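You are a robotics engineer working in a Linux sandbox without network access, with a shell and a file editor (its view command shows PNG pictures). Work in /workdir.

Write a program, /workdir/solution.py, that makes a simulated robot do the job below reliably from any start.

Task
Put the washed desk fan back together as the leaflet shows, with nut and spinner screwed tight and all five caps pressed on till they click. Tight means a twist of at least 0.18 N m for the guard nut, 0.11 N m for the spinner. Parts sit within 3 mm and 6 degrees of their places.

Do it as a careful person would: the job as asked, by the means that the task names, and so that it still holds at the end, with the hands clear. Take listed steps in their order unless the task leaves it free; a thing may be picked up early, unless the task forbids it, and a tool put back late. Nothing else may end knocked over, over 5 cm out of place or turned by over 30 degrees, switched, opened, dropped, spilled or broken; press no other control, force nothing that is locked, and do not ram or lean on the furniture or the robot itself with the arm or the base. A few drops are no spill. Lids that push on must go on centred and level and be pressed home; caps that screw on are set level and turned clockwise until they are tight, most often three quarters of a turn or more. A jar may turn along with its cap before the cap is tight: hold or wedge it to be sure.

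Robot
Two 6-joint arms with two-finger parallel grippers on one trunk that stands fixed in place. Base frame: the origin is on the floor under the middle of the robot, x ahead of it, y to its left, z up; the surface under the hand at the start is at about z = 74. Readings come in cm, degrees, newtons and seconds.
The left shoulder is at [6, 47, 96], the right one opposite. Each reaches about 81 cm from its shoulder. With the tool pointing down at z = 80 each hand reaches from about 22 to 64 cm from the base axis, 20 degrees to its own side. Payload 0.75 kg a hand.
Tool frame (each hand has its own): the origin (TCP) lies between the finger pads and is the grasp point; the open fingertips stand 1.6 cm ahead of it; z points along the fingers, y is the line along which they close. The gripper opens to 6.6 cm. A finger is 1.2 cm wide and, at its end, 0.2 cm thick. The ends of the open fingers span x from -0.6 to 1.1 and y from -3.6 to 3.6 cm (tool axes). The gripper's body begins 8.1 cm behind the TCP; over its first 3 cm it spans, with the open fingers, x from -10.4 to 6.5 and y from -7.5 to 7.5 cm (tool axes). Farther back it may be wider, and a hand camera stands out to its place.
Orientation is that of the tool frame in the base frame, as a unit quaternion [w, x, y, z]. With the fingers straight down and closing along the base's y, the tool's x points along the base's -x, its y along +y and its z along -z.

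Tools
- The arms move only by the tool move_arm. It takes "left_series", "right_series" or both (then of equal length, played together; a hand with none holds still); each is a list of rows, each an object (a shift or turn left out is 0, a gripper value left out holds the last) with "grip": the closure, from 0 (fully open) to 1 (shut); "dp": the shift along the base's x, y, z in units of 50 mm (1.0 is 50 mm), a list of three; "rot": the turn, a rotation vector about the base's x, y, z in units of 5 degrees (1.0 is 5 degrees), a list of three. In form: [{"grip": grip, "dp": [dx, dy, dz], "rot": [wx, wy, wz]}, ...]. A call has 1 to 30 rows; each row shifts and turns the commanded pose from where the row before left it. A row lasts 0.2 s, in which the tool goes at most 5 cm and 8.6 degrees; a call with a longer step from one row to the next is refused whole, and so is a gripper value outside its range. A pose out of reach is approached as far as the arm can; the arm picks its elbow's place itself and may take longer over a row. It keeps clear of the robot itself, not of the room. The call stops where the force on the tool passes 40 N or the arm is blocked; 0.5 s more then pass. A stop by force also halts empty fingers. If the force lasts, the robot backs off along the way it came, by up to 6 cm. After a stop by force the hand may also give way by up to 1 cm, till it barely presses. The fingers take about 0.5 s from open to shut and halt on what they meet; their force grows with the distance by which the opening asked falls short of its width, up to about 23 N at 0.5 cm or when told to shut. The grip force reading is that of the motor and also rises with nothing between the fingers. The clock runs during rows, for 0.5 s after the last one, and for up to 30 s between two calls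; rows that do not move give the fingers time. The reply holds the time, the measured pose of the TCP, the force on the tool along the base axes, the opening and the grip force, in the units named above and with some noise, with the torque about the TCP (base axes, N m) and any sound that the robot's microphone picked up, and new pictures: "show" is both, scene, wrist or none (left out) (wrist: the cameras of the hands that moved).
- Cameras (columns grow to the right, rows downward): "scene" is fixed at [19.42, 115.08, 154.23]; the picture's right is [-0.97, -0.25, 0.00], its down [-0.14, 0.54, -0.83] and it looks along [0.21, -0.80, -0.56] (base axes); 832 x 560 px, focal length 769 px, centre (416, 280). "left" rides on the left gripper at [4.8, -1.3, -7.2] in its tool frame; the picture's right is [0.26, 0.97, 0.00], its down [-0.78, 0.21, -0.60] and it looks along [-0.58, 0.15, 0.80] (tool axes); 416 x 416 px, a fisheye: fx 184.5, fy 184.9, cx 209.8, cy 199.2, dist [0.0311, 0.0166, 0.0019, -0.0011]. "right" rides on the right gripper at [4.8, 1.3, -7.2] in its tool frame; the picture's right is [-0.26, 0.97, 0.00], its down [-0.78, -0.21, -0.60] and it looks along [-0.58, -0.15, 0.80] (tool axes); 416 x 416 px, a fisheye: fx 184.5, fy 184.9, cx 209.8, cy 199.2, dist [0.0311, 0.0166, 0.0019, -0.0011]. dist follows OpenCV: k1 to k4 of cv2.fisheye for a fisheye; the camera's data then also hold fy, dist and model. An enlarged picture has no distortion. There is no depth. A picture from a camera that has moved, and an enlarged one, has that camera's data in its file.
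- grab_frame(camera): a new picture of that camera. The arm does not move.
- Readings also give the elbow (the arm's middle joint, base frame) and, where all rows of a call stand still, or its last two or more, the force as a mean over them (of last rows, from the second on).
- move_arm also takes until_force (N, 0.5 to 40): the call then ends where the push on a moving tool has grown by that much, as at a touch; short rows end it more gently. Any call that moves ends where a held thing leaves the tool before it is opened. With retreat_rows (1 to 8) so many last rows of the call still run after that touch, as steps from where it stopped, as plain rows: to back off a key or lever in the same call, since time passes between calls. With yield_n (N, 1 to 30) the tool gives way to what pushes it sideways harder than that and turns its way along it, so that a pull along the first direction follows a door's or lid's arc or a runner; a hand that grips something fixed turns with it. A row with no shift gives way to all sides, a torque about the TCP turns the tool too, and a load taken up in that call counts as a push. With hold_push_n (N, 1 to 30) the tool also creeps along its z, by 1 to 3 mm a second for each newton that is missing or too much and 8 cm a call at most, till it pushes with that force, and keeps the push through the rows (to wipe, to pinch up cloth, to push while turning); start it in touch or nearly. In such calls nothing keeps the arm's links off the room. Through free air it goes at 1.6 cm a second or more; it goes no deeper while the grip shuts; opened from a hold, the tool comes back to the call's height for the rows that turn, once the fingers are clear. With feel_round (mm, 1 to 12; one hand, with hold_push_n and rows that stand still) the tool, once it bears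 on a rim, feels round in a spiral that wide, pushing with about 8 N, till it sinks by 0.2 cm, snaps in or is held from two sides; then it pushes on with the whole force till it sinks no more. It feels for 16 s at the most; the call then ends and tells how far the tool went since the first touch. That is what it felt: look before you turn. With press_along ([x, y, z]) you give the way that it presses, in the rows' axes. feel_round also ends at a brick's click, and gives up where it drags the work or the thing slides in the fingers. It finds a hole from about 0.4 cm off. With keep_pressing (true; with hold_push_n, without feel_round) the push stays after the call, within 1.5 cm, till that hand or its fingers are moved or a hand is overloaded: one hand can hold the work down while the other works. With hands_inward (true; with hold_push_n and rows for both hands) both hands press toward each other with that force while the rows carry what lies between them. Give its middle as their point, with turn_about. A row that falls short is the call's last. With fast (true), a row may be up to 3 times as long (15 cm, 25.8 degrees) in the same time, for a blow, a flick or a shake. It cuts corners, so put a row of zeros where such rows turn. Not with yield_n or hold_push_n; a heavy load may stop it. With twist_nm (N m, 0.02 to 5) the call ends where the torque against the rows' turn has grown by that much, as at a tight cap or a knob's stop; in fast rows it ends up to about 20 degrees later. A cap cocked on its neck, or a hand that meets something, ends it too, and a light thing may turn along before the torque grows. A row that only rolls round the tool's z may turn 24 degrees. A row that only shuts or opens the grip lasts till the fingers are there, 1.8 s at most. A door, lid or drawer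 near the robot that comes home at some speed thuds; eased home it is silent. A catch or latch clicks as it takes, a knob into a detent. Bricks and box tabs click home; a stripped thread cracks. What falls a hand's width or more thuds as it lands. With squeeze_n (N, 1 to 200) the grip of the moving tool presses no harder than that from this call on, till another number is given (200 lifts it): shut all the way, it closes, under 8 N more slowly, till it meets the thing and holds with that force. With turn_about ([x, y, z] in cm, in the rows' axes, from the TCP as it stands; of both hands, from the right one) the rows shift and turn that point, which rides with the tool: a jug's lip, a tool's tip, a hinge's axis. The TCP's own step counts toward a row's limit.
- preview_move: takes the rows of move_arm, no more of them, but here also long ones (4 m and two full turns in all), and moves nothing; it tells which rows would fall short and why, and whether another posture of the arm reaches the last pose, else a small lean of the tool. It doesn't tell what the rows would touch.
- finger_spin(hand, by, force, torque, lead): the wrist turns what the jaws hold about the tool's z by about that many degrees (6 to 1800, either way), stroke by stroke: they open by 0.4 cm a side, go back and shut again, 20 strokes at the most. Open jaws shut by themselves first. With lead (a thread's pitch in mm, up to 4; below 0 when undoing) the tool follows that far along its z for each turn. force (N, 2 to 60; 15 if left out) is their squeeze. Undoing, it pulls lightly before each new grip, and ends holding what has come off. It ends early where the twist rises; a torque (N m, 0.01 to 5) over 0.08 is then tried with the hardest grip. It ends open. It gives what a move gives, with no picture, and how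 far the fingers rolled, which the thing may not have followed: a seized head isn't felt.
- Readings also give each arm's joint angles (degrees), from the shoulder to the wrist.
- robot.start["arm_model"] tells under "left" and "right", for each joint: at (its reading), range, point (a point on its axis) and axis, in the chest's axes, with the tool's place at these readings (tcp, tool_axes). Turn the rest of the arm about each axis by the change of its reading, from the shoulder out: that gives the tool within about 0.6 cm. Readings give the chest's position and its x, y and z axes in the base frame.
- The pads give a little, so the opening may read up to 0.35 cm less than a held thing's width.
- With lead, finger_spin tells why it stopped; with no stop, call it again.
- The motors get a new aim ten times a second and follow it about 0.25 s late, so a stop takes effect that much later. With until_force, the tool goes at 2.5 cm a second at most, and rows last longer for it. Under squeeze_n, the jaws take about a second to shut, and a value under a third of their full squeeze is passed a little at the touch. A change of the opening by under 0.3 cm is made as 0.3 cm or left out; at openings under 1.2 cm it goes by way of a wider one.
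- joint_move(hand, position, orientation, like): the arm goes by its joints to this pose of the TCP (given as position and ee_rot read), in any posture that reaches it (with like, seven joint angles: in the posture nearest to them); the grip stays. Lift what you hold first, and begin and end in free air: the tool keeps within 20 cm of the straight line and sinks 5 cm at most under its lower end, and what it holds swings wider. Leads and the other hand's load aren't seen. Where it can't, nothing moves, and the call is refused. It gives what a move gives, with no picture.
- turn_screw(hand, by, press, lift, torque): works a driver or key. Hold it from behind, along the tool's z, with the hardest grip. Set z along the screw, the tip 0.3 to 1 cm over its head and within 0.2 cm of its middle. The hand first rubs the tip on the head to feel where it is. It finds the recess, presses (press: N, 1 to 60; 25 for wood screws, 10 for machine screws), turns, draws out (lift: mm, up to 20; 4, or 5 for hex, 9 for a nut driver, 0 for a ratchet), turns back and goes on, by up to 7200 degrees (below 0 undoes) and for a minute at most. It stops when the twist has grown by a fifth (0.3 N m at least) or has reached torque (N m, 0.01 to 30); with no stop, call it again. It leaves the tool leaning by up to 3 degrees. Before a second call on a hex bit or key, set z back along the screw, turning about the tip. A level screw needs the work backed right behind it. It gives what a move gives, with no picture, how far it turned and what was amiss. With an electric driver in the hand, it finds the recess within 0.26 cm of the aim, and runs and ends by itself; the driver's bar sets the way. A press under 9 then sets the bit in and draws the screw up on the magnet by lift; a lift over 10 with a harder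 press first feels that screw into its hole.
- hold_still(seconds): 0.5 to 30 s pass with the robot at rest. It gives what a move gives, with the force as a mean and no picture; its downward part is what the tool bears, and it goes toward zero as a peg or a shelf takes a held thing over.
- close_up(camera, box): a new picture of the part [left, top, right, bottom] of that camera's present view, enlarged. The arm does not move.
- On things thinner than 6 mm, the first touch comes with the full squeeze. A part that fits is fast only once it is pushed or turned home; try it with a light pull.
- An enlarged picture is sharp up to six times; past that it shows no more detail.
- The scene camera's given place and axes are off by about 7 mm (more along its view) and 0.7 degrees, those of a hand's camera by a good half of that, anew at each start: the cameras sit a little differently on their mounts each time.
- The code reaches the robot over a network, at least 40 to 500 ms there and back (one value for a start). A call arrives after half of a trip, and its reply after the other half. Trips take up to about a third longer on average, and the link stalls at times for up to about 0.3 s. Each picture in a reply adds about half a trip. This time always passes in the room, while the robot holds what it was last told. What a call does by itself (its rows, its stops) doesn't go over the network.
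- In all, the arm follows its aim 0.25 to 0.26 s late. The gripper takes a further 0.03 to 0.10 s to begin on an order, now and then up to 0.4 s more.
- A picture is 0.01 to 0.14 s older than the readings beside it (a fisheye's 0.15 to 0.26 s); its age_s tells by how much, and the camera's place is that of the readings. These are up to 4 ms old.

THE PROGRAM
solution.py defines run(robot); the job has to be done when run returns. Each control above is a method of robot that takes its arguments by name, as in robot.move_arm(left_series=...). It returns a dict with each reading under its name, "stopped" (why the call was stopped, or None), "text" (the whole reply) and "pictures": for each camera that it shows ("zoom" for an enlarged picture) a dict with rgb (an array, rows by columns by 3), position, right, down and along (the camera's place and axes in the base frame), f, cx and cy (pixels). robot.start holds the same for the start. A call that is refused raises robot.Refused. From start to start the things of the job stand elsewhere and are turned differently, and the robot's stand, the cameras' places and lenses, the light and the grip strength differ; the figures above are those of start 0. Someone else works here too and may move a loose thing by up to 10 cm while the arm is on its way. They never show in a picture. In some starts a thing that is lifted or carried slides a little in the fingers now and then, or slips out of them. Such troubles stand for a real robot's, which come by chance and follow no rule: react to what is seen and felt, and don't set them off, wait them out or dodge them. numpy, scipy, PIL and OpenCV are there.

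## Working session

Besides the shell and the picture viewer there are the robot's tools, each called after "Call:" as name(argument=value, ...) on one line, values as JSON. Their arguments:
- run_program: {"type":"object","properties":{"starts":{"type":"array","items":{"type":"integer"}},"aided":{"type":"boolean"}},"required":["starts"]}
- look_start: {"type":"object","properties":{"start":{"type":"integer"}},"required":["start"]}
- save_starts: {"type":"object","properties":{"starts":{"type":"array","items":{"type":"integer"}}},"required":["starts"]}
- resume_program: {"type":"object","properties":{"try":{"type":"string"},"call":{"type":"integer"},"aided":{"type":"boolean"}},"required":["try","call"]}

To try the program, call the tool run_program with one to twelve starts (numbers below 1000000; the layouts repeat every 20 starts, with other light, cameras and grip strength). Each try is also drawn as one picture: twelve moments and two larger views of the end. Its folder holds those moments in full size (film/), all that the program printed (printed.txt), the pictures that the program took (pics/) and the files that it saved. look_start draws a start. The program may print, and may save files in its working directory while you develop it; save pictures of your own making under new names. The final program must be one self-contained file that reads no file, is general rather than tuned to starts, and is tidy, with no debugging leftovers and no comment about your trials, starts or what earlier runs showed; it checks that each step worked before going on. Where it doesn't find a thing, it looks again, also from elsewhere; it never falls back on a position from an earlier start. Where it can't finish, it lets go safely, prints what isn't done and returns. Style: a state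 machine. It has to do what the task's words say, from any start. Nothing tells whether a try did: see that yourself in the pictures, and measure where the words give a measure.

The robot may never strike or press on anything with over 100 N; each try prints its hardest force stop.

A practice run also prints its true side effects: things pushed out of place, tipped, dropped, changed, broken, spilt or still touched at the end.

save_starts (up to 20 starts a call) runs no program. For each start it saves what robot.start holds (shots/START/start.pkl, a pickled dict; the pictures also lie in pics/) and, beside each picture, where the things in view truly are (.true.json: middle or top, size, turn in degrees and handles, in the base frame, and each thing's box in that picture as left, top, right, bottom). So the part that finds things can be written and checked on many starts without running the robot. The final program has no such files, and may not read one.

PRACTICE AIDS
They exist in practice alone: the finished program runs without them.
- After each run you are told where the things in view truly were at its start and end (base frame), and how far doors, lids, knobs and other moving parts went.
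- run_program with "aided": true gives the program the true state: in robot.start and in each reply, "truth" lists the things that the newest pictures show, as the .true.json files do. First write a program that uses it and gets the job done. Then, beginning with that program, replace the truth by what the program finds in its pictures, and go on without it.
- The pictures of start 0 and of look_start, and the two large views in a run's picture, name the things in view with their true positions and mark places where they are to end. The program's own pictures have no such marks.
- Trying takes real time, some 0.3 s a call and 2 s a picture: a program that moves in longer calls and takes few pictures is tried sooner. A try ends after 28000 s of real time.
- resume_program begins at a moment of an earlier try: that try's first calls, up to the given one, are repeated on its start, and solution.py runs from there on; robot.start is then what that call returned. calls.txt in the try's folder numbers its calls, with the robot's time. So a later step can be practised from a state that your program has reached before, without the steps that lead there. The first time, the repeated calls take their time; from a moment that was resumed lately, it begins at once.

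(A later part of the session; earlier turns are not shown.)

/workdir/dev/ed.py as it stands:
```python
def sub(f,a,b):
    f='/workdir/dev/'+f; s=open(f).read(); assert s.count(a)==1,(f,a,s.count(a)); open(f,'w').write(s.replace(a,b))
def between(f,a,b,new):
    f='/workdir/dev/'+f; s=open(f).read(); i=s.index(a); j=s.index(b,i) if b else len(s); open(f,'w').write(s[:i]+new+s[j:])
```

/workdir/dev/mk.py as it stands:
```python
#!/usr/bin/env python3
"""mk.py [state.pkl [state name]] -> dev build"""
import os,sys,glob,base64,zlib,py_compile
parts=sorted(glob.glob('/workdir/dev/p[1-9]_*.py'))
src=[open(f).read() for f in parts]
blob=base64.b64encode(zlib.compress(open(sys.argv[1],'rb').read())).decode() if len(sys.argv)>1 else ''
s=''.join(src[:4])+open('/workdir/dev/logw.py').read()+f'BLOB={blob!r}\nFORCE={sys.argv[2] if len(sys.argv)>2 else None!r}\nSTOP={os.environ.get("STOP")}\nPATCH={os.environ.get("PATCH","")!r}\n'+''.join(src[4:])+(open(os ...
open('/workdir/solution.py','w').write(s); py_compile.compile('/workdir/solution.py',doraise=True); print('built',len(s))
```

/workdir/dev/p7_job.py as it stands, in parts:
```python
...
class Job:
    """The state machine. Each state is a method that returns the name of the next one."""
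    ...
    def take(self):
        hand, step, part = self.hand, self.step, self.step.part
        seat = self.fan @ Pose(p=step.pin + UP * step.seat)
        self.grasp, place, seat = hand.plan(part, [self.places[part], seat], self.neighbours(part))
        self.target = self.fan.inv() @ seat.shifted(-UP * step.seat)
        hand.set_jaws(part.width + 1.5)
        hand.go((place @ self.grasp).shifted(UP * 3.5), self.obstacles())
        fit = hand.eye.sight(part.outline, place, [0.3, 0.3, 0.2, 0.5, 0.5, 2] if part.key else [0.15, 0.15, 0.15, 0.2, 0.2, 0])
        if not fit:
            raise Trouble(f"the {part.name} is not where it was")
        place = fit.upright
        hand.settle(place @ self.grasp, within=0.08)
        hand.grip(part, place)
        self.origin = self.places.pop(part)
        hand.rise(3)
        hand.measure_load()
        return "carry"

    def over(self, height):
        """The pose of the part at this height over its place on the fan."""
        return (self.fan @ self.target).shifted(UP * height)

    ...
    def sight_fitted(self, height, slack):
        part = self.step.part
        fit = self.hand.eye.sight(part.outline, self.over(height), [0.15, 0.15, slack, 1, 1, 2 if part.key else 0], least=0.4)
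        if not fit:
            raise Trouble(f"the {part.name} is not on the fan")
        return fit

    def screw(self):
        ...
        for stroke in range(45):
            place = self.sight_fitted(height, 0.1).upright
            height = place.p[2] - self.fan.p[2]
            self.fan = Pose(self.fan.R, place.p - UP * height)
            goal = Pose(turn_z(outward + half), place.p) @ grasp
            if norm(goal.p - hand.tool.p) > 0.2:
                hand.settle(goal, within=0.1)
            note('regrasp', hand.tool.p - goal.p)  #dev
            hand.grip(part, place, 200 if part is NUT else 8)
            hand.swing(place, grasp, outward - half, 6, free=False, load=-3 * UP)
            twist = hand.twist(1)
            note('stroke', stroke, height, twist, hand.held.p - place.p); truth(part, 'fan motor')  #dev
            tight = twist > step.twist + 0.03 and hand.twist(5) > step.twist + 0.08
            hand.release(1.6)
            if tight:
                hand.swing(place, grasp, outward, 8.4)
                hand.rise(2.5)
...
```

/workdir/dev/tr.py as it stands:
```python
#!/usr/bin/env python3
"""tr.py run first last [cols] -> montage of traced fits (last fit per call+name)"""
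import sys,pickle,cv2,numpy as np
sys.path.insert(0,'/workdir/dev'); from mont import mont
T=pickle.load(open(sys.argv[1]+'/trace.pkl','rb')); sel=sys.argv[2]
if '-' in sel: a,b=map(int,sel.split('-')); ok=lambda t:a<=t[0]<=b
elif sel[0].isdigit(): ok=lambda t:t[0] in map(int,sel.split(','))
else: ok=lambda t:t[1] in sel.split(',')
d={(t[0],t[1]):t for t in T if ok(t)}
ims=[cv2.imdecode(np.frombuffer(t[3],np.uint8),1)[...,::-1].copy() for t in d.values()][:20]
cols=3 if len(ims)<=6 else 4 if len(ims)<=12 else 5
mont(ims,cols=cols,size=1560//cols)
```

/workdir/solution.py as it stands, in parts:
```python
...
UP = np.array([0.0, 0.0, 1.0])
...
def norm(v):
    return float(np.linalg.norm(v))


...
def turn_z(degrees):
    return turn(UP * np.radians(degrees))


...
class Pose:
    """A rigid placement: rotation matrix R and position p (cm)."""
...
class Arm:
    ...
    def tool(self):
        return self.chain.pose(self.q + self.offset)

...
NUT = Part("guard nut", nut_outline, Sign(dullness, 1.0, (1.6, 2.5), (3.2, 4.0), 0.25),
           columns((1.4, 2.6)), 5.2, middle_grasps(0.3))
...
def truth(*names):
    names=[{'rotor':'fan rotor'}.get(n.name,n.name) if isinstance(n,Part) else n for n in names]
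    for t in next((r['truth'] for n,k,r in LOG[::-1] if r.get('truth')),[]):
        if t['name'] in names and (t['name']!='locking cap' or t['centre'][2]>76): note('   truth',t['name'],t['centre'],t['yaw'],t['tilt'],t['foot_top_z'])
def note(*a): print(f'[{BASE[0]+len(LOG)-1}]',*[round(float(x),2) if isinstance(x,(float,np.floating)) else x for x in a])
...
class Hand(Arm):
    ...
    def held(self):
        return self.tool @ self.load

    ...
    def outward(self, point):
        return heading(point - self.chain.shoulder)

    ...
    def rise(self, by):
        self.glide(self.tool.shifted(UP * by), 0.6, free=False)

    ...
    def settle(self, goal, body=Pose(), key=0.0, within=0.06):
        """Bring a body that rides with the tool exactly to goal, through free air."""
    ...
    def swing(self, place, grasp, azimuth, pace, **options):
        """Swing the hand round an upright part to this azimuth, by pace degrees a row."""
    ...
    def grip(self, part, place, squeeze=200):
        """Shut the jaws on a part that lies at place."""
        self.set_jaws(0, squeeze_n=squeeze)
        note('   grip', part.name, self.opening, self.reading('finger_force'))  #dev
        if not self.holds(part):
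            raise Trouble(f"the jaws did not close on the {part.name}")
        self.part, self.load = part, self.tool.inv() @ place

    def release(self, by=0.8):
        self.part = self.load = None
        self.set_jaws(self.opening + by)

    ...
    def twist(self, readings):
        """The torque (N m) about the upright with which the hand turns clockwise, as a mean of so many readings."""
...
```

Call:
resume_program(try="015_start25", call=133, aided=true)

```text
start 25: the program ran to its end; ended at 1187 s after 458 calls; force stops 0; side effects: none; picture: runs/017_start25/film.png
truly, at the start (base frame, cm): fan motor middle [47.7, 0.9, 82.0], turned -96.0 degrees; rear guard middle [57.9, 23.2, 76.9], turned -90.0 degrees; fan rotor middle [41.0, 29.1, 75.8], turned -90.0 degrees; front guard middle [56.1, -25.1, 76.7], turned -89.0 degrees; guard nut middle [42.9, 16.8, 75.1], turned -90.0 degrees; spinner middle [42.1, -18.8, 75.2], turned -89.0 degrees; centre cap middle [35.6, -19.9, 75.1], turned -89.0 degrees; locking cap middle [42.2, -26.8, 75.1], turned -89.0 degrees; locking cap middle [42.2, -32.8, 75.1], turned -89.0 degrees; locking cap middle [36.2, -26.9, 75.1], turned -89.0 degrees; locking cap middle [36.2, -32.9, 75.1], turned -89.0 degrees; guard tray middle [48.7, -27.2, 74.7], turned -89.0 degrees; rotor tray middle [50.4, 25.7, 74.7], turned -90.0 degrees
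truly, at the end (base frame, cm): fan motor middle [36.0, -0.8, 82.0], turned 148.0 degrees; rear guard middle [36.0, -0.6, 86.5], turned 148.0 degrees; fan rotor middle [36.4, -0.2, 87.5], turned 60.0 degrees; front guard middle [56.1, -25.1, 76.7], turned -89.0 degrees; guard nut middle [36.0, -0.8, 85.0], turned 143.0 degrees; spinner middle [36.0, -0.8, 89.7], turned -74.0 degrees; centre cap middle [35.6, -19.9, 75.1], turned -89.0 degrees; locking cap middle [42.2, -26.8, 75.1], turned -89.0 degrees; locking cap middle [42.2, -32.8, 75.1], turned -89.0 degrees; locking cap middle [36.2, -26.9, 75.1], turned -89.0 degrees; locking cap middle [36.2, -32.9, 75.1], turned -89.0 degrees; guard tray middle [48.7, -27.2, 74.7], turned -89.0 degrees; rotor tray middle [50.4, 25.7, 74.7], turned -90.0 degrees
]
[562]      fit spinner 0.93 131 [36.04 -0.72 88.82] d [ 0.02  0.   -0.02] tilt 0.24 yaw 57.95
[562] regrasp [-0.03  0.06 -0.01]
[563]    grip spinner 2.76 7.2
[564]       twist [0.06]
[564] stroke 39 14.87 0.06 [-0.34 -0.09 -0.34]
[564]    truth fan motor [36.0, -0.7, 82.0] 148.0 0 [74.0, 90.0]
[564]    truth spinner [36.0, -0.7, 89.7] -72.0 0 [88.9, 90.5]
[565] === state screw 3 t 1127.7
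[567]      fit spinner 0.92 131 [36.03 -0.73 88.87] d [-0.01 -0.01  0.06] tilt 0.09 yaw 57.95
[567] regrasp [-0.01 -0.01 -0.03]
[568]    grip spinner 2.76 7.2
[569]       twist [0.02]
[569] stroke 40 14.92 0.02 [-0.04 -0.04 -0.22]
[569]    truth fan motor [36.0, -0.7, 82.0] 148.0 0 [74.0, 90.0]
[569]    truth spinner [36.0, -0.7, 89.7] -72.0 0 [88.9, 90.5]
[572]      fit spinner 0.89 131 [36.03 -0.71 88.87] d [-0.01  0.02 -0.  ] tilt 0.26 yaw 57.95
[572] regrasp [ 0.03 -0.03  0.04]
[573]    grip spinner 2.76 7.9
[574]       twist [-0.06]
[574] stroke 41 14.92 -0.06 [-0.01 -0.06 -0.34]
[574]    truth fan motor [36.0, -0.7, 82.0] 148.0 0 [74.0, 90.0]
[574]    truth spinner [36.0, -0.7, 89.7] -72.0 0 [88.9, 90.5]
[577]      fit spinner 0.91 131 [36.08 -0.8  88.85] d [ 0.05 -0.1  -0.02] tilt 0.23 yaw 57.95
[577] regrasp [-0.04 -0.01  0.08]
[578]    grip spinner 2.76 6.6
[579]       twist [0.01]
[579] stroke 42 14.9 0.01 [-0.08 -0.03 -0.34]
[579]    truth fan motor [36.0, -0.7, 82.0] 148.0 0 [74.0, 90.0]
[579]    truth spinner [36.0, -0.7, 89.7] -73.0 0 [88.9, 90.5]
[582]      fit spinner 0.89 131 [36.06 -0.76 88.82] d [-0.02  0.04 -0.03] tilt 0.2 yaw 57.95
[582] regrasp [ 0.08  0.08 -0.03]
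[583]    grip spinner 2.76 6.8
[584]       twist [-0.03]
[584] stroke 43 14.87 -0.03 [-0.26 -0.05 -0.26]
[584]    truth fan motor [36.0, -0.8, 82.0] 148.0 0 [74.0, 90.0]
[584]    truth spinner [36.0, -0.8, 89.7] -73.0 0 [88.9, 90.5]
[585] === state screw 3 t 1172.5
[587]      fit spinner 0.9 131 [36.05 -0.76 88.85] d [-0.   -0.    0.03] tilt 0.19 yaw 57.95
[587] regrasp [-0.04  0.07 -0.03]
[588]    grip spinner 2.76 8.0
[589]       twist [-0.01]
[589] stroke 44 14.9 -0.01 [-0.28 -0.05 -0.21]
[589]    truth fan motor [36.0, -0.8, 82.0] 148.0 0 [74.0, 90.0]
[589]    truth spinner [36.0, -0.8, 89.7] -74.0 0 [88.9, 90.5]
Traceback (most recent call last):
  File "solution.py", line 1590, in run
    state = getattr(job, state)()
  File "solution.py", line 1549, in screw
    raise Trouble(f"the {part.name} does not get tight")
<run_path>.Trouble: the spinner does not get tight
wall 1419 cpu 30
```

```bash
cd /workdir && cat > dev/brief.py <<'E'
#!/usr/bin/env python3
"""brief.py run [a b]: printed.txt with strokes folded onto one line"""
import sys,re
a,b=(int(sys.argv[2]),int(sys.argv[3])) if len(sys.argv)>2 else (0,1e9)
out=[];state=''
for l in open(sys.argv[1]+'/printed.txt'):
    l=re.sub(r'\s+',' ',l.strip()).replace('[ ','[').replace(' ]',']').replace(', ',' '); m=re.match(r'\[(\d+)\] (.*)',l)
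    if not m: out.append((out[-1][0] if out else 0,l)); continue
    n,t=int(m[1]),m[2]
    if t.startswith('==='):
        if state=='screw'==t.split()[2]: continue
        state=t.split()[2]
    t=t.replace(' 82.0]',']').replace(' [74.0 90.0]','').replace('truth fan motor','FAN').replace('truth','T')
    if state=='screw':
        if t.startswith(('fit','regrasp')): continue
        if t.startswith('grip'): t='g '+' '.join(t.split()[-2:])
        elif out and out[-1][1].startswith('g '): out[-1]=(out[-1][0],out[-1][1]+' | '+t); continue
    if out and out[-1][0]==n and t.startswith('fit') and out[-1][1].split()[:2]==t.split()[:2]: out[-1]=(n,t+' *'); continue
    if out and out[-1][0]==n and t.startswith(('T ','FAN')): out[-1]=(n,out[-1][1]+' | '+t); continue
    out.append((n,t))
for n,t in out:
    if a<=n<=b: print(n,t)
E
python3 dev/brief.py runs/017_start25 0 470
```

```text
133 === state carry 1 t 233.6
138 fit outline 0.75 698 [36.13 -0.12 73.9] d [-0.02 -0. 0.03] tilt 0.11 yaw -119.98
139 fit neck 0.82 97 [36.11 -0.06 73.88] d [-0.02 0.08 -0.02] tilt 0.02 yaw -119.98
140 fit nut 0.81 170 [36.08 0.06 90.93] d [0.05 -0.06 -0.08] tilt 0.64 yaw -56.99 | FAN [36.1 -0.2] -120.0 0
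140 === state insert 1 t 241.3
142 fit nut 0.73 169 [36.21 -0.12 86.6] d [0. 0. 0.01] tilt 0.23 yaw -57.46
143 settle [-0.06 0.07 0.04 -0.33] 0.12
144 settle [-0.04 0.03 0.07 -0.33] 0.08
145 fit nut 0.75 171 [36.06 -0.04 86.01] d [0. -0. 0.] tilt 0.12 yaw -57.83 | FAN [36.1 -0.2] -120.0 0 | T guard nut [36.1 -0.2 86.8] -109.0 0 [86.1 87.5]
146 lower 0.0 [0.01 0.01 -0.13 -0.02] [-8.0 12.4 -3.2]
147 fit nut 0.64 172 [36.13 -0.06 84.97] d [0. -0. -0.] tilt 0.36 yaw -57.53 * | FAN [36.1 -0.2] -120.0 0 | T guard nut [36.1 -0.2 85.8] -108.0 0 [85.1 86.4]
149 === state screw 1 t 254.8
151 screw right 22.0 45 1.94
156 settle [-0.08 0.1 -0.01 0.32] 0.17
157 settle [0.06 -0.03 -0.04 0.45] 0.35
158 g 5.12 20.8 | twist [-0.06] | stroke 0 11.12 -0.06 [-0.04 0. -0.05] | FAN [36.1 -0.1] -120.0 0 | T guard nut [36.1 -0.1 85.7] 161.0 0 [85.1 86.4]
163 g 5.12 21.4 | twist [-0.09] | stroke 1 11.05 -0.09 [-0.09 -0.05 -0.05] | FAN [36.1 -0.1] -120.0 0 | T guard nut [36.1 -0.1 85.7] 71.0 0 [85.0 86.4]
168 g 5.12 20.6 | twist [-0.09] | stroke 2 11.07 -0.09 [0.02 -0.06 -0.07] | FAN [36.1 -0.1] -120.0 0 | T guard nut [36.1 -0.1 85.7] -20.0 0 [85.0 86.3]
173 g 5.08 21.0 | twist [0.05] | stroke 3 11.03 0.05 [-0.01 0.08 -0.02] | FAN [36.1 -0.1] -120.0 0 | T guard nut [36.1 -0.1 85.6] -111.0 0 [85.0 86.3]
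178 g 5.08 21.4 | twist [0.01] | stroke 4 11.02 0.01 [0.03 0.04 -0.03] | FAN [36.1 -0.1] -120.0 0 | T guard nut [36.1 -0.1 85.6] 158.0 0 [84.9 86.3]
183 g 5.08 21.1 | twist [-0.11] | stroke 5 10.97 -0.11 [0.04 -0.02 -0.05] | FAN [36.1 -0.1] -120.0 0 | T guard nut [36.1 -0.1 85.6] 67.0 0 [84.9 86.3]
188 g 5.08 21.0 | twist [-0.06] | stroke 6 10.95 -0.06 [-0.03 -0.03 -0.05] | FAN [36.1 -0.1] -119.0 0 | T guard nut [36.1 -0.1 85.5] -23.0 0 [84.9 86.2]
193 g 5.08 21.0 | twist [-0.01] | stroke 7 10.9 -0.01 [0.05 0.03 -0.03] | FAN [36.1 -0.1] -119.0 0 | T guard nut [36.1 -0.1 85.5] -114.0 0 [84.8 86.2]
198 g 5.08 21.5 | twist [-0.03] | stroke 8 10.88 -0.03 [0. 0. -0.04] | FAN [36.1 -0.1] -119.0 0 | T guard nut [36.1 -0.1 85.5] 156.0 0 [84.8 86.2]
203 g 5.08 21.4 | twist [-0.08] | stroke 9 10.79 -0.08 [-0.02 0.02 -0.05] | FAN [36.1 -0.1] -119.0 0 | T guard nut [36.1 -0.1 85.5] 66.0 0 [84.8 86.1]
208 g 5.04 21.5 | twist [-0.01] | stroke 10 10.84 -0.01 [-0.02 -0.01 -0.07] | FAN [36.1 -0.1] -119.0 0 | T guard nut [36.1 -0.1 85.4] -25.0 0 [84.7 86.1]
213 g 5.04 20.6 | twist [-0.] | stroke 11 10.78 -0.0 [-0.14 0. -0.05] | FAN [36.1 -0.1] -119.0 0 | T guard nut [36.1 -0.1 85.4] -115.0 0 [84.7 86.1]
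218 g 5.04 21.5 | twist [-0.04] | stroke 12 10.76 -0.04 [0. -0.04 -0.07] | FAN [36.1 -0.1] -119.0 0 | T guard nut [36.1 -0.1 85.4] 154.0 0 [84.7 86.0]
223 g 5.04 20.6 | twist [-0.01] | stroke 13 10.76 -0.01 [-0.04 0.01 -0.07] | FAN [36.1 -0.1] -119.0 0 | T guard nut [36.1 -0.1 85.3] 63.0 0 [84.6 86.0]
228 g 5.04 21.2 | twist [-0.03] | stroke 14 10.64 -0.03 [0.07 -0.02 -0.04] | FAN [36.1 -0.1] -119.0 0 | T guard nut [36.1 -0.1 85.3] -28.0 0 [84.6 86.0]
233 g 5.0 20.9 | twist [0.] | stroke 15 10.63 0.0 [0.05 -0. -0.02] | FAN [36.1 -0.1] -119.0 0 | T guard nut [36.1 -0.1 85.3] -119.0 0 [84.6 85.9]
238 g 5.0 20.9 | twist [-0.11] | stroke 16 10.61 -0.11 [-0.06 -0.06 -0.05] | FAN [36.0 -0.1] -119.0 0 | T guard nut [36.0 -0.1 85.2] 150.0 0 [84.6 85.9]
243 g 4.96 21.0 | twist [-0.11] | stroke 17 10.6 -0.11 [-0.02 -0.02 -0.04] | FAN [36.1 -0.2] -119.0 0 | T guard nut [36.1 -0.2 85.2] 58.0 0 [84.5 85.9]
248 g 4.92 20.9 | twist [-0.12] | stroke 18 10.58 -0.12 [-0.02 0.03 -0.03] | FAN [36.1 -0.2] -120.0 0 | T guard nut [36.1 -0.2 85.2] -32.0 0 [84.5 85.8]
253 g 4.92 21.1 | twist [-0.06] | stroke 19 10.53 -0.06 [0.1 -0.03 -0.02] | FAN [36.1 -0.2] -120.0 0 | T guard nut [36.1 -0.2 85.1] -122.0 0 [84.5 85.8]
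258 g 4.92 21.2 | twist [-0.02] | stroke 20 10.53 -0.02 [-0.02 -0.02 -0.03] | FAN [36.1 -0.2] -120.0 0 | T guard nut [36.1 -0.2 85.1] 148.0 0 [84.4 85.8]
263 g 4.92 20.9 | twist [-0.15] | stroke 21 10.45 -0.15 [-0.1 -0.01 -0.02] | FAN [36.0 -0.3] -119.0 0 | T guard nut [36.0 -0.3 85.1] 57.0 0 [84.4 85.8]
268 g 4.92 20.8 | twist [-0.08] | stroke 22 10.44 -0.08 [0.02 -0.02 -0.02] | FAN [36.0 -0.3] -119.0 0 | T guard nut [36.0 -0.3 85.0] -33.0 0 [84.4 85.7]
273 g 4.96 21.0 | twist [0.25] | stroke 23 10.45 0.25 [-0.04 0.01 -0.1] | FAN [36.0 -0.3] -120.0 0 | T guard nut [36.0 -0.3 85.0] -121.0 0 [84.3 85.7] | twist [0.26 0.28 0.27 0.24 0.2]
282 g 4.96 20.9 | twist [0.32] | stroke 24 10.42 0.32 [-0.44 0.29 -0.03] | FAN [35.5 0.0] 156.0 0 | T guard nut [35.5 0.0 85.0] 152.0 0 [84.3 85.7] | twist [0.32 0.39 0.29 0.27 0.27]
290 === state check 1 t 555.8
291 fit nut 0.7 195 [35.56 0.01 84.24] d [-0.47 0.3 0.01] tilt 0.36 yaw -57.5
291 check guard nut [-0.47 0.3 0.01] 0.36 | FAN [35.5 0.0] 156.0 0 | T guard nut [35.5 0.0 85.0] 151.0 0 [84.3 85.7]
295 fit outline 0.37 392 [45.9 42.05 69.99] d [0.02 -0.13 -0.34] tilt 16.99 yaw 108.8 *
296 fit outline 0.27 588 [24.01 -5.46 73.88] d [-0.01 0.02 0.02] tilt 2.85 yaw 28.55 *
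297 fit outline 0.76 956 [35.35 0.15 73.82] d [-0. 0. -0.] tilt 0.2 yaw 65.88 *
297 === state find 2 t 560.4
301 fit rotor 0.94 195 [40.96 29.84 74.42] d [-0. 0. 0.03] tilt 0.11 yaw 0.0 *
301 === state take 2 t 575.8
301 plan rotor lean 18.0 strain [0.2 0.34] stretch [32.85 50.75] [array([-0. 16. -0.]) array([-0. 53. -0.])]
304 fit rotor 0.86 195 [40.94 29.89 74.4] d [-0.01 0.05 -0.02] tilt 0.02 yaw -26.13
305 settle [-0.02 -0.02 0.05 -0.25] 0.16
306 grip rotor 3.44 20.7
308 fit rotor 0.85 175 [40.89 29.82 77.4] d [-0.01 -0.03 0.04] tilt 0.25 yaw -26.1
308 === state carry 2 t 590.3
312 fit outline 0.92 209 [35.42 0.14 73.87] d [0.05 -0.06 0.05] tilt 0.08 yaw 65.95
313 fit outline 0.74 201 [35.49 0.08 73.9] d [0.05 -0.07 0.03] tilt 0.1 yaw 65.95
314 fit rotor 0.86 175 [45.94 4.53 91.92] d [0.01 -0.02 -0.02] tilt 0.23 yaw -57.96 | FAN [35.5 0.0] 156.0 0
315 === state insert 2 t 602.1
317 fit rotor 0.84 174 [35.48 -0.22 91.09] d [-0.01 -0.01 0.01] tilt 0.45 yaw -58.04
318 settle [-0.08 0.06 -0.12 0.09] 0.18
319 settle [-0.08 0.04 -0.11 0.08] 0.15
320 settle [-0.07 0.04 -0.09 -0.01] 0.12
321 settle [0.07 -0.01 -0.04 0.06] 0.25
323 fit rotor 0.84 175 [35.48 0.14 90.12] d [0.01 0.01 -0.] tilt 0.24 yaw -57.76 | FAN [35.5 0.0] 156.0 0 | T fan rotor [35.2 -0.5 91.6] -122.0 0 [90.2 93.0]
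324 lower 0.0 [-0.01 0.18 -0.44 -0.02] [0.8 -0.3 -0.5]
325 fit rotor 0.87 175 [35.48 0.18 88.96] d [0.01 -0.06 -0.01] tilt 0.0 yaw -57.82 | FAN [35.5 0.0] 156.0 0 | T fan rotor [35.1 -0.4 90.5] -123.0 0 [89.0 91.9]
327 lower 0.0 [0. -0.02 0.03 0.03] [1.4 -3.4 1.5]
328 fit rotor 0.75 175 [35.48 0.06 85.99] d [-0. 0.01 0.01] tilt 0.15 yaw -57.77 | FAN [35.5 0.0] 156.0 0 | T fan rotor [35.1 -0.6 87.5] -123.0 0 [86.1 88.9]
330 === state check 2 t 624.1
331 fit rotor 0.79 195 [35.45 0.06 86.01] d [-0.03 0. 0.06] tilt 0.33 yaw -57.8
331 check rotor [-0.03 -0.01 0.06] 0.33 | FAN [35.5 0.0] 156.0 0 | T fan rotor [35.1 -0.6 87.5] -123.0 0 [86.1 88.9]
331 === state find 3 t 624.1
336 fit spinner 0.94 134 [42.01 -18.78 74.39] d [-0. -0. 0.02] tilt 0.25 yaw -0.0 *
336 === state take 3 t 635.9
336 plan spinner lean 22.0 strain [0.3 0.3] stretch [38.22 49.82] [array([-0. 15. -0.]) array([-0. 49. -0.])]
339 fit spinner 0.97 131 [42.05 -18.85 74.35] d [0.04 -0.07 -0.04] tilt 0.08 yaw 38.09
340 settle [0.08 -0.04 0.09 -0.24] 0.1
341 settle [0.09 -0.05 0.1 -0.78] 0.05
342 settle [-0.03 -0.06 0.08 -2.04] 0.32
343 grip spinner 2.68 21.6
345 fit spinner 0.98 98 [42.13 -18.78 77.51] d [-0. 0.01 0.04] tilt 0.28 yaw 37.82
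345 === state carry 3 t 653.3
349 fit outline 0.74 694 [35.47 0.1 73.9] d [-0.01 0.04 -0.] tilt 0.24 yaw 65.95
350 fit outline 0.73 218 [35.52 -0.04 73.95] d [0.01 -0.19 0.05] tilt 0.06 yaw 65.95
351 fit spinner 0.97 98 [35.37 0.08 91.98] d [-0.01 -0.01 0.01] tilt 0.16 yaw 58.0 | FAN [35.5 0.0] 156.0 0
351 === state insert 3 t 659.7
353 fit spinner 0.99 98 [35.46 -0.01 90.95] d [0.01 0.01 -0.02] tilt 0.12 yaw 57.69
354 settle [-0.02 -0.04 -0.02 0.03] 0.06
355 fit spinner 0.99 98 [35.5 -0.08 90.24] d [-0.01 -0.01 0.02] tilt 0.05 yaw 57.97 | FAN [35.5 0.0] 156.0 0 | T spinner [35.5 -0.1 91.1] -69.0 0 [90.3 91.9]
356 lower 0.0 [0.02 0.03 0.13 0.02] [5.8 8.0 5.6]
357 fit spinner 0.99 98 [35.57 0.02 89.56] d [0.02 0.02 -0.02] tilt 0.25 yaw 57.97 | FAN [35.5 0.0] 156.0 0 | T spinner [35.5 0.0 90.5] -69.0 0 [89.7 91.3]
359 === state screw 3 t 671.5
359 screw right 26.0 45 1.68
363 settle [0.01 0.04 -0.05 -0.03] 0.19
364 g 2.72 8.1 | twist [-0.] | stroke 0 15.64 -0.0 [-0.02 -0.01 -0.05] | FAN [35.5 0.0] 156.0 0 | T spinner [35.5 0.0 90.4] -156.0 0 [89.6 91.2]
369 g 2.72 7.8 | twist [-0.06] | stroke 1 15.65 -0.06 [0.04 -0.03 -0.05] | FAN [35.5 0.0] 156.0 0 | T spinner [35.5 0.0 90.4] 115.0 0 [89.6 91.2]
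374 g 2.72 7.3 | twist [-0.1] | stroke 2 15.56 -0.1 [0.07 -0.06 -0.07] | FAN [35.5 0.0] 156.0 0 | T spinner [35.5 0.0 90.4] 26.0 0 [89.6 91.2]
379 g 2.72 7.3 | twist [-0.04] | stroke 3 15.54 -0.04 [0.06 -0.03 -0.07] | FAN [35.5 0.0] 156.0 0 | T spinner [35.5 0.0 90.3] -63.0 0 [89.5 91.1]
384 g 2.72 7.2 | twist [-0.07] | stroke 4 15.5 -0.07 [0.06 -0.03 -0.04] | FAN [35.5 0.0] 156.0 0 | T spinner [35.5 0.0 90.3] -153.0 0 [89.5 91.1]
389 g 2.68 8.6 | twist [-0.05] | stroke 5 15.52 -0.05 [0.12 -0.1 -0.03] | FAN [35.6 -0.1] 154.0 0 | T spinner [35.6 -0.1 90.3] 117.0 0 [89.5 91.1]
394 g 2.68 8.0 | twist [0.01] | stroke 6 15.43 0.01 [0.18 -0.28 -0.06] | FAN [35.8 -0.4] 152.0 0 | T spinner [35.8 -0.4 90.3] 28.0 0 [89.5 91.1] | settle [-0.14 0.07 0.18 -0.1] 0.16 | settle [-0.04 0.02 0.03 0.19] 0.31
401 g 2.68 6.5 | twist [-0.03] | stroke 7 15.45 -0.03 [0.1 0.02 -0.01] | FAN [35.8 -0.4] 152.0 0 | T spinner [35.8 -0.4 90.2] -62.0 0 [89.4 91.0]
406 g 2.68 6.6 | twist [-0.04] | stroke 8 15.42 -0.04 [0.02 -0.02 -0.07] | FAN [35.8 -0.4] 152.0 0 | T spinner [35.8 -0.4 90.2] -152.0 0 [89.4 91.0]
411 g 2.68 6.6 | twist [-0.01] | stroke 9 15.36 -0.01 [0.03 -0.02 -0.09] | FAN [35.8 -0.4] 152.0 0 | T spinner [35.8 -0.4 90.2] 119.0 0 [89.4 91.0]
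416 g 2.68 6.2 | twist [0.01] | stroke 10 15.32 0.01 [0.07 -0.07 -0.08] | FAN [35.8 -0.4] 152.0 0 | T spinner [35.8 -0.4 90.1] 29.0 0 [89.3 90.9]
421 g 2.68 6.9 | twist [0.01] | stroke 11 15.36 0.01 [0.03 0. -0.04] | FAN [35.8 -0.4] 152.0 0 | T spinner [35.8 -0.4 90.1] -61.0 0 [89.3 90.9]
426 g 2.68 6.6 | twist [-0.06] | stroke 12 15.31 -0.06 [0. -0.06 -0.05] | FAN [35.8 -0.4] 152.0 0 | T spinner [35.8 -0.4 90.1] -151.0 0 [89.3 90.9]
431 g 2.68 7.0 | twist [-0.06] | stroke 13 15.24 -0.06 [-0.03 -0.06 -0.06] | FAN [35.8 -0.4] 152.0 0 | T spinner [35.8 -0.4 90.0] 118.0 0 [89.2 90.8]
436 g 2.68 6.9 | twist [-0.07] | stroke 14 15.21 -0.07 [0.27 -0.27 -0.08] | FAN [36.0 -0.6] 149.0 0 | T spinner [36.0 -0.6 90.0] 28.0 0 [89.2 90.8] | settle [-0.11 -0.02 -0.01 -0.06] 0.53 | settle [-0.08 -0.03 0.01 0.11] 0.54
443 g 2.68 7.6 | twist [-0.03] | stroke 15 15.22 -0.03 [0. -0.05 -0.05] | FAN [36.0 -0.6] 149.0 0 | T spinner [36.0 -0.6 90.0] -62.0 0 [89.2 90.8]
448 g 2.68 8.0 | twist [-0.06] | stroke 16 15.11 -0.06 [-0.02 -0.01 -0.07] | FAN [36.0 -0.7] 149.0 0 | T spinner [36.0 -0.7 89.9] -152.0 0 [89.1 90.7]
453 g 2.72 7.2 | twist [-0.09] | stroke 17 15.19 -0.09 [-0.01 -0.02 -0.07] | FAN [36.0 -0.7] 149.0 0 | T spinner [36.0 -0.7 89.9] 117.0 0 [89.1 90.7]
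458 g 2.68 7.1 | twist [-0.03] | stroke 18 15.09 -0.03 [-0. -0.02 -0.07] | FAN [36.0 -0.7] 149.0 0 | T spinner [36.0 -0.7 89.9] 28.0 0 [89.1 90.7]
463 g 2.68 7.7 | twist [-0.02] | stroke 19 15.06 -0.02 [0.05 -0.09 -0.06] | FAN [36.0 -0.7] 149.0 0 | T spinner [36.0 -0.7 89.8] -62.0 0 [89.0 90.6]
468 g 2.68 7.1 | twist [-0.05] | stroke 20 15.01 -0.05 [-0.08 0.03 -0.07] | FAN [36.0 -0.7] 149.0 0 | T spinner [36.0 -0.7 89.8] -152.0 0 [89.0 90.6]
```

```bash
cd /workdir && python3 dev/brief.py runs/017_start25 471 600 | cut -c1-150 | head -24; ls runs/017_start25 | tr '\n' ' '; sed -n 158,170p runs/017_start25/calls.txt; sed -n 364,376p runs/017_start25/calls.txt; python3 dev/tr.py runs/017_start25 139,291,297,312,313,323,331,349,350,355,362,402
```

```text
473 g 2.68 6.7 | twist [-0.03] | stroke 21 15.03 -0.03 [-0.06 -0.02 -0.09] | FAN [36.0 -0.7] 149.0 0 | T spinner [36.0 -0.7 89.8] 118.0 0 [89.0 90.6]
478 g 2.68 8.0 | twist [0.] | stroke 22 14.98 0.0 [-0.02 -0.01 -0.07] | FAN [36.0 -0.7] 149.0 0 | T spinner [36.0 -0.7 89.8] 28.0 0 [89.0 90.6]
483 g 2.68 8.0 | twist [0.07] | stroke 23 14.97 0.07 [-0.02 0.01 -0.05] | FAN [36.0 -0.7] 149.0 0 | T spinner [36.0 -0.7 89.7] -59.0 0 [88.9 90.5]
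488 g 2.68 6.7 | twist [-0.07] | stroke 24 14.92 -0.07 [-0.19 -0.06 -0.45] | FAN [36.0 -0.7] 149.0 0 | T spinner [36.0 -0.7 89.7] -67.0 0 [88.9 90.5]
493 g 2.72 7.2 | twist [-0.02] | stroke 25 14.9 -0.02 [-0.17 -0.06 -0.29] | FAN [36.0 -0.7] 149.0 0 | T spinner [36.0 -0.7 89.7] -68.0 0 [88.9 90.5]
498 g 2.72 6.9 | twist [-0.03] | stroke 26 14.86 -0.03 [-0.23 -0.11 -0.34] | FAN [36.0 -0.7] 149.0 0 | T spinner [36.0 -0.7 89.7] -68.0 0 [88.9 90.5]
503 g 2.72 7.4 | twist [-0.04] | stroke 27 14.9 -0.04 [-0.43 -0.14 -0.26] | FAN [36.0 -0.7] 149.0 0 | T spinner [36.0 -0.7 89.7] -69.0 0 [88.9 90.5]
508 g 2.72 7.3 | twist [-0.03] | stroke 28 14.93 -0.03 [-0.18 -0.03 -0.29] | FAN [36.0 -0.7] 149.0 0 | T spinner [36.0 -0.7 89.7] -69.0 0 [88.9 90.5]
513 g 2.72 7.5 | twist [0.08] | stroke 29 14.91 0.08 [-0.09 -0.06 -0.42] | FAN [36.0 -0.7] 149.0 0 | T spinner [36.0 -0.7 89.7] -70.0 0 [88.9 90.5]
518 g 2.72 7.3 | twist [-0.03] | stroke 30 14.92 -0.03 [-0.12 -0.06 -0.25] | FAN [36.0 -0.7] 149.0 0 | T spinner [36.0 -0.7 89.7] -70.0 0 [88.9 90.5]
523 g 2.72 8.4 | twist [0.01] | stroke 31 14.9 0.01 [-0.25 -0.07 -0.27] | FAN [36.0 -0.7] 149.0 0 | T spinner [36.0 -0.7 89.7] -70.0 0 [88.9 90.5]
528 g 2.72 7.5 | twist [0.03] | stroke 32 14.9 0.03 [-0.12 -0.12 -0.22] | FAN [36.0 -0.7] 148.0 0 | T spinner [36.0 -0.7 89.7] -70.0 0 [88.9 90.5]
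533 g 2.72 7.2 | twist [0.01] | stroke 33 14.89 0.01 [-0.42 -0.16 -0.23] | FAN [36.0 -0.7] 148.0 0 | T spinner [36.0 -0.7 89.7] -70.0 0 [88.9 90.5]
538 g 2.72 6.7 | twist [0.] | stroke 34 14.92 0.0 [-0.09 -0.04 -0.32] | FAN [36.0 -0.7] 148.0 0 | T spinner [36.0 -0.7 89.7] -70.0 0 [88.9 90.5]
543 g 2.72 8.1 | twist [-0.] | stroke 35 14.87 -0.0 [-0.03 -0.04 -0.36] | FAN [36.0 -0.7] 148.0 0 | T spinner [36.0 -0.7 89.7] -71.0 0 [88.9 90.5]
548 g 2.76 6.7 | twist [0.01] | stroke 36 14.88 0.01 [-0.24 -0.06 -0.24] | FAN [36.0 -0.7] 148.0 0 | T spinner [36.0 -0.7 89.7] -71.0 0 [88.9 90.5]
553 g 2.76 7.5 | twist [0.07] | stroke 37 14.94 0.07 [-0.32 -0.05 -0.25] | FAN [36.0 -0.7] 148.0 0 | T spinner [36.0 -0.7 89.7] -72.0 0 [88.9 90.5]
558 g 2.76 6.6 | twist [-0.04] | stroke 38 14.89 -0.04 [-0.13 -0.04 -0.39] | FAN [36.0 -0.7] 148.0 0 | T spinner [36.0 -0.7 89.7] -72.0 0 [88.9 90.5]
563 g 2.76 7.2 | twist [0.06] | stroke 39 14.87 0.06 [-0.34 -0.09 -0.34] | FAN [36.0 -0.7] 148.0 0 | T spinner [36.0 -0.7 89.7] -72.0 0 [88.9 90.5]
568 g 2.76 7.2 | twist [0.02] | stroke 40 14.92 0.02 [-0.04 -0.04 -0.22] | FAN [36.0 -0.7] 148.0 0 | T spinner [36.0 -0.7 89.7] -72.0 0 [88.9 90.5]
573 g 2.76 7.9 | twist [-0.06] | stroke 41 14.92 -0.06 [-0.01 -0.06 -0.34] | FAN [36.0 -0.7] 148.0 0 | T spinner [36.0 -0.7 89.7] -72.0 0 [88.9 90.5]
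578 g 2.76 6.6 | twist [0.01] | stroke 42 14.9 0.01 [-0.08 -0.03 -0.34] | FAN [36.0 -0.7] 148.0 0 | T spinner [36.0 -0.7 89.7] -73.0 0 [88.9 90.5]
583 g 2.76 6.8 | twist [-0.03] | stroke 43 14.87 -0.03 [-0.26 -0.05 -0.26] | FAN [36.0 -0.8] 148.0 0 | T spinner [36.0 -0.8 89.7] -73.0 0 [88.9 90.5]
588 g 2.76 8.0 | twist [-0.01] | stroke 44 14.9 -0.01 [-0.28 -0.05 -0.21] | FAN [36.0 -0.8] 148.0 0 | T spinner [36.0 -0.8 89.7] -74.0 0 [88.9 90.5]
calls.txt film film.png log.pkl pics printed.txt solution.py state_133_carry.pkl state_140_insert.pkl state_149_screw.pkl state_175_screw.pkl state_195_screw.pkl state_215_screw.pkl state_235_screw.pkl state_255_screw.pkl state_279_screw.pkl state_290_check.pkl state_297_find.pkl state_301_take.pkl state_308_carry.pkl state_315_insert.pkl state_330_check.pkl state_331_find.pkl state_336_take.pkl state_345_carry.pkl state_351_insert.pkl state_359_screw.pkl state_381_screw.pkl state_403_screw.pkl state_423_screw.pkl state_445_screw.pkl state_465_screw.pkl state_485_screw.pkl state_505_screw.pkl state_525_screw.pkl state_545_screw.pkl state_565_screw.pkl state_585_screw.pkl trace.pkl 158 278.0 s move_arm
159 282.0 s move_arm
160 284.0 s move_arm
161 287.0 s move_arm
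162 287.1 s close_up
163 288.4 s move_arm
164 292.4 s move_arm
165 294.4 s move_arm
166 297.4 s move_arm
167 297.5 s close_up
168 299.0 s move_arm
169 303.0 s move_arm
170 305.0 s move_arm
364 682.0 s move_arm
365 686.2 s move_arm
366 688.2 s move_arm
367 691.3 s move_arm
368 691.3 s close_up
369 693.2 s move_arm
370 697.0 s move_arm
371 699.0 s move_arm
372 702.0 s move_arm
373 702.1 s close_up
374 704.0 s move_arm
375 708.1 s move_arm
376 710.1 s move_arm
```

View /tmp/m.png

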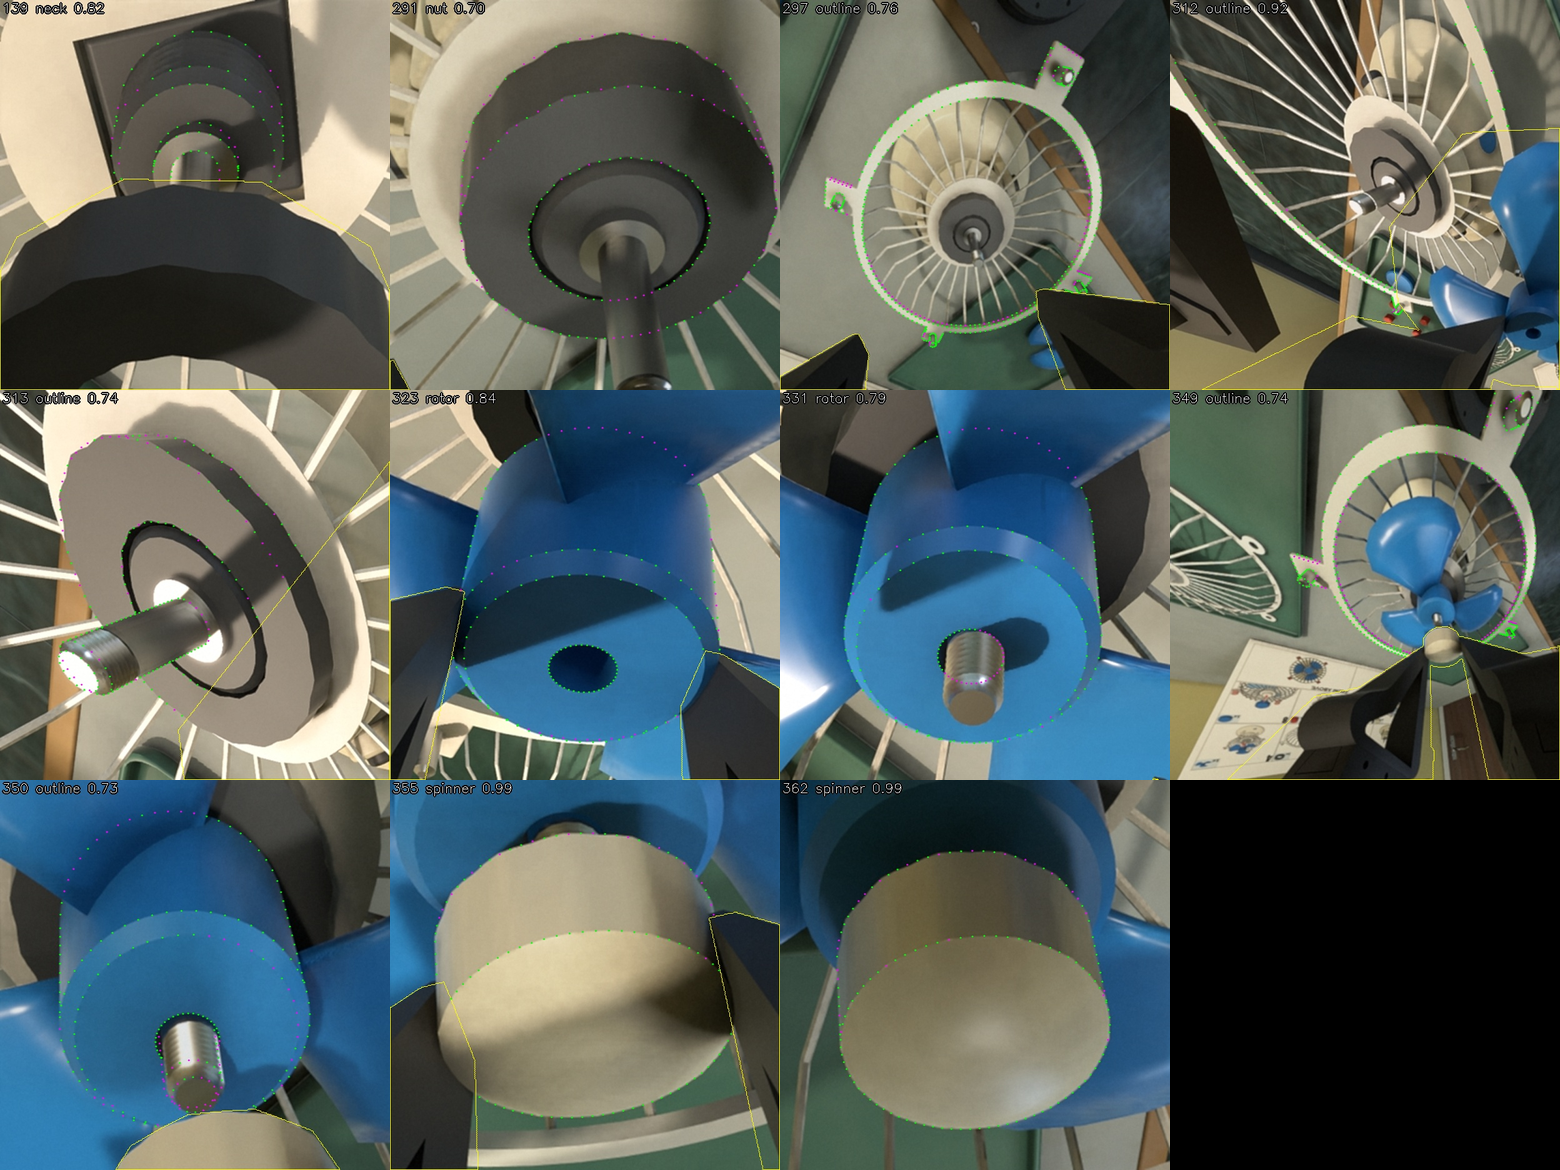

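```bash
cd /workdir; for d in runs/010_* runs/006_*; do echo $d $(stat -c '%y' $d/solution.py | cut -c12-19) $(ls -tr $d/pics | head -1 | xargs -I{} stat -c '%y' $d/pics/{} | cut -c12-19) $(stat -c '%y' $d/printed.txt | cut -c12-19) $(grep wall $d/printed.txt); done
cd dev && python3 - <<'E'
from ed import *
sub('p7_job.py','hand.grip(part, place, 200 if part is NUT else 8)','hand.grip(part, place)')
E
cat > x_spin.py <<'E'

def exp(self):
    step,part,hand=self.step,self.step.part,self.hand
    grasp=part.grasps[5]; half=45; height=14.95; outward=hand.outward(self.fan.p)
    hand.swing(self.over(height),grasp,outward+half,8.4)
    for sq in (12,16,200,200):
        place=self.sight_fitted(height,0.1).upright
        height = place.p[2] - self.fan.p[2]
        self.fan = Pose(self.fan.R, place.p - UP * height)
        goal = Pose(turn_z(outward + half), place.p) @ grasp
        if norm(goal.p - hand.tool.p) > 0.2: hand.settle(goal, within=0.1)
        hand.grip(part,place,sq)
        for a in (15,-15,-45):
            hand.swing(place, grasp, outward +a, 6, free=False)
            note('stroke',sq,height,hand.twist(4),hand.held.p-place.p,hand.opening); truth(part,'fan motor','fan rotor')
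        hand.release(1.6)
        hand.swing(place, grasp, outward + half, 8.4)
    hand.rise(2.5)
    return 'check'
Job.exp=exp
E
EXP=x_spin.py ./mk.py ../runs/017_start25/state_485_screw.pkl exp
```

```text
runs/010_start22 02:01:13 00:00:00 02:01:14
runs/010_start31 02:01:13 00:00:00 02:01:14
runs/010_start36 02:01:14 00:00:00 02:01:14
runs/010_start37 02:01:13 00:00:00 02:01:14
runs/006_start1 01:33:39 00:00:00 01:33:39
runs/006_start10 01:33:37 00:00:00 01:33:38
runs/006_start14 01:33:39 00:00:00 01:33:39
runs/006_start3 01:33:37 00:00:00 01:33:38
built 79154
```

Call:
resume_program(try="017_start25", call=485, aided=true)

```text
start 25: the program ran to its end; ended at 1158 s after 136 calls; force stops 1, the hardest at 40 N; side effects: fan tray b is still touched; fan lock0 is still touched; picture: runs/018_start25/film.png
truly, at the start (base frame, cm): fan motor middle [47.7, 0.9, 82.0], turned -96.0 degrees; rear guard middle [57.9, 23.2, 76.9], turned -90.0 degrees; fan rotor middle [41.0, 29.1, 75.8], turned -90.0 degrees; front guard middle [56.1, -25.1, 76.7], turned -89.0 degrees; guard nut middle [42.9, 16.8, 75.1], turned -90.0 degrees; spinner middle [42.1, -18.8, 75.2], turned -89.0 degrees; centre cap middle [35.6, -19.9, 75.1], turned -89.0 degrees; locking cap middle [42.2, -26.8, 75.1], turned -89.0 degrees; locking cap middle [42.2, -32.8, 75.1], turned -89.0 degrees; locking cap middle [36.2, -26.9, 75.1], turned -89.0 degrees; locking cap middle [36.2, -32.9, 75.1], turned -89.0 degrees; guard tray middle [48.7, -27.2, 74.7], turned -89.0 degrees; rotor tray middle [50.4, 25.7, 74.7], turned -90.0 degrees
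truly, at the end (base frame, cm): fan motor middle [35.7, -0.5, 82.0], turned 147.0 degrees; rear guard middle [35.7, -0.4, 86.5], turned 147.0 degrees; fan rotor middle [35.3, -1.1, 87.5], turned -131.0 degrees; front guard middle [35.7, -0.4, 89.9], turned -33.0 degrees; guard nut middle [35.7, -0.5, 85.0], turned 143.0 degrees; spinner middle [35.7, -0.5, 89.7], turned -74.0 degrees; centre cap middle [36.0, -19.8, 75.1], turned -89.0 degrees; locking cap middle [43.3, -27.2, 75.3], turned -88.0 degrees; locking cap middle [42.7, -32.6, 75.1], turned -89.0 degrees; locking cap middle [36.6, -26.8, 75.1], turned -89.0 degrees; locking cap middle [36.7, -32.8, 75.1], turned -89.0 degrees; guard tray middle [49.3, -26.9, 74.7], turned -89.0 degrees; rotor tray middle [50.4, 25.7, 74.7], turned -90.0 degrees; orange cloth middle [71.3, -57.0, 76.6], its own corners [[78.7, -60.7, 74.3], [70.4, -52.2, 74.3], [61.6, -51.5, 74.3], [71.2, -69.4, 74.3]], 28% lying open
 ] tilt 0.28 yaw 57.08
[600]      fit front_guard 0.68 1138 [35.65 -0.4  87.5 ] d [-0.  0. -0.] tilt 0.28 yaw 57.08
[600]    truth fan motor [35.7, -0.5, 82.0] 147.0 0 [74.0, 90.0]
[600]    truth front guard [35.7, -0.4, 90.0] -33.0 0 [87.6, 92.3]
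[602] === state check 4 t 1126.5
[604]      fit front_guard 0.72 1434 [35.7  -0.4  87.51] d [-0.01  0.   -0.  ] tilt 0.23 yaw 57.01
[604] check front guard [-0.01  0.   -0.  ] 0.23
[604]    truth fan motor [35.7, -0.5, 82.0] 147.0 0 [74.0, 90.0]
[604]    truth front guard [35.7, -0.4, 89.9] -33.0 0 [87.6, 92.3]
[604] === state find 5 t 1126.5
[608]      fit locking_cap 0.86 300 [ 42.08 -26.81  74.36] d [ 0.08 -0.06  0.  ] tilt 0.06 yaw -0.0
[608]      fit locking_cap 0.95 150 [ 42.07 -26.81  74.38] d [-0.   -0.    0.02] tilt 0.1 yaw -0.0
[608] === state take 5 t 1133.1
[608]    plan locking cap lean 34.0 strain [0.72 4.08] stretch [30.   52.77] [array([  0., -10.,  -0.]), array([ 16.,  41., -27.])]
[611]      fit locking_cap 0.92 150 [ 42.13 -26.88  74.39] d [ 0.06 -0.08  0.01] tilt 0.08 yaw 29.24
[612]       settle [ 0.18  0.04  0.17 -0.44] 0.57
[613]       settle [ 0.1  -0.35 -0.15 -0.74] 1.41
[614]       settle [ 0.22 -0.33  0.12  3.09] 1.23
[615]       settle [ 0.25 -0.26  0.26  7.95] 1.01
[617]    grip locking cap 1.64 21.1
[619]      fit locking_cap 0.75 109 [ 42.46 -27.5   77.59] d [ 0.25 -0.38  0.09] tilt 3.3 yaw 29.77
[619] === state carry 5 t 1154.6
[621]    ! move_arm stopped in row 4 (right hand): the force on the tool passed its limit at 40 N (the readings are from after the stop); the commanded pose is now the measured one []
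Traceback (most recent call last):
  File "solution.py", line 1590, in run
    state = getattr(job, state)()
  File "solution.py", line 1467, in carry
    hand.go(hover.shifted(aside.get(step.part, 0)), self.obstacles())
    ~~~~~~~^^^^^^^^^^^^^^^^^^^^^^^^^^^^^^^^^^^^^^^^^^^^^^^^^^^^^^^^^^
  File "solution.py", line 1211, in go
    self.travel(over)
    ~~~~~~~~~~~^^^^^^
  File "solution.py", line 616, in travel
    self.check(self.follow(start + shares[:, None] * (end - start), **options))
    ~~~~~~~~~~^^^^^^^^^^^^^^^^^^^^^^^^^^^^^^^^^^^^^^^^^^^^^^^^^^^^^^^^^^^^^^^^^
  File "solution.py", line 620, in check
    raise Trouble(f"the {self.side} arm {reply['stopped']}")
<run_path>.Trouble: the right arm stopped in row 4 (right hand): the force on the tool passed its limit at 40 N (the readings are from after the stop); the commanded pose is now the measured one
wall 1202 cpu 26
```

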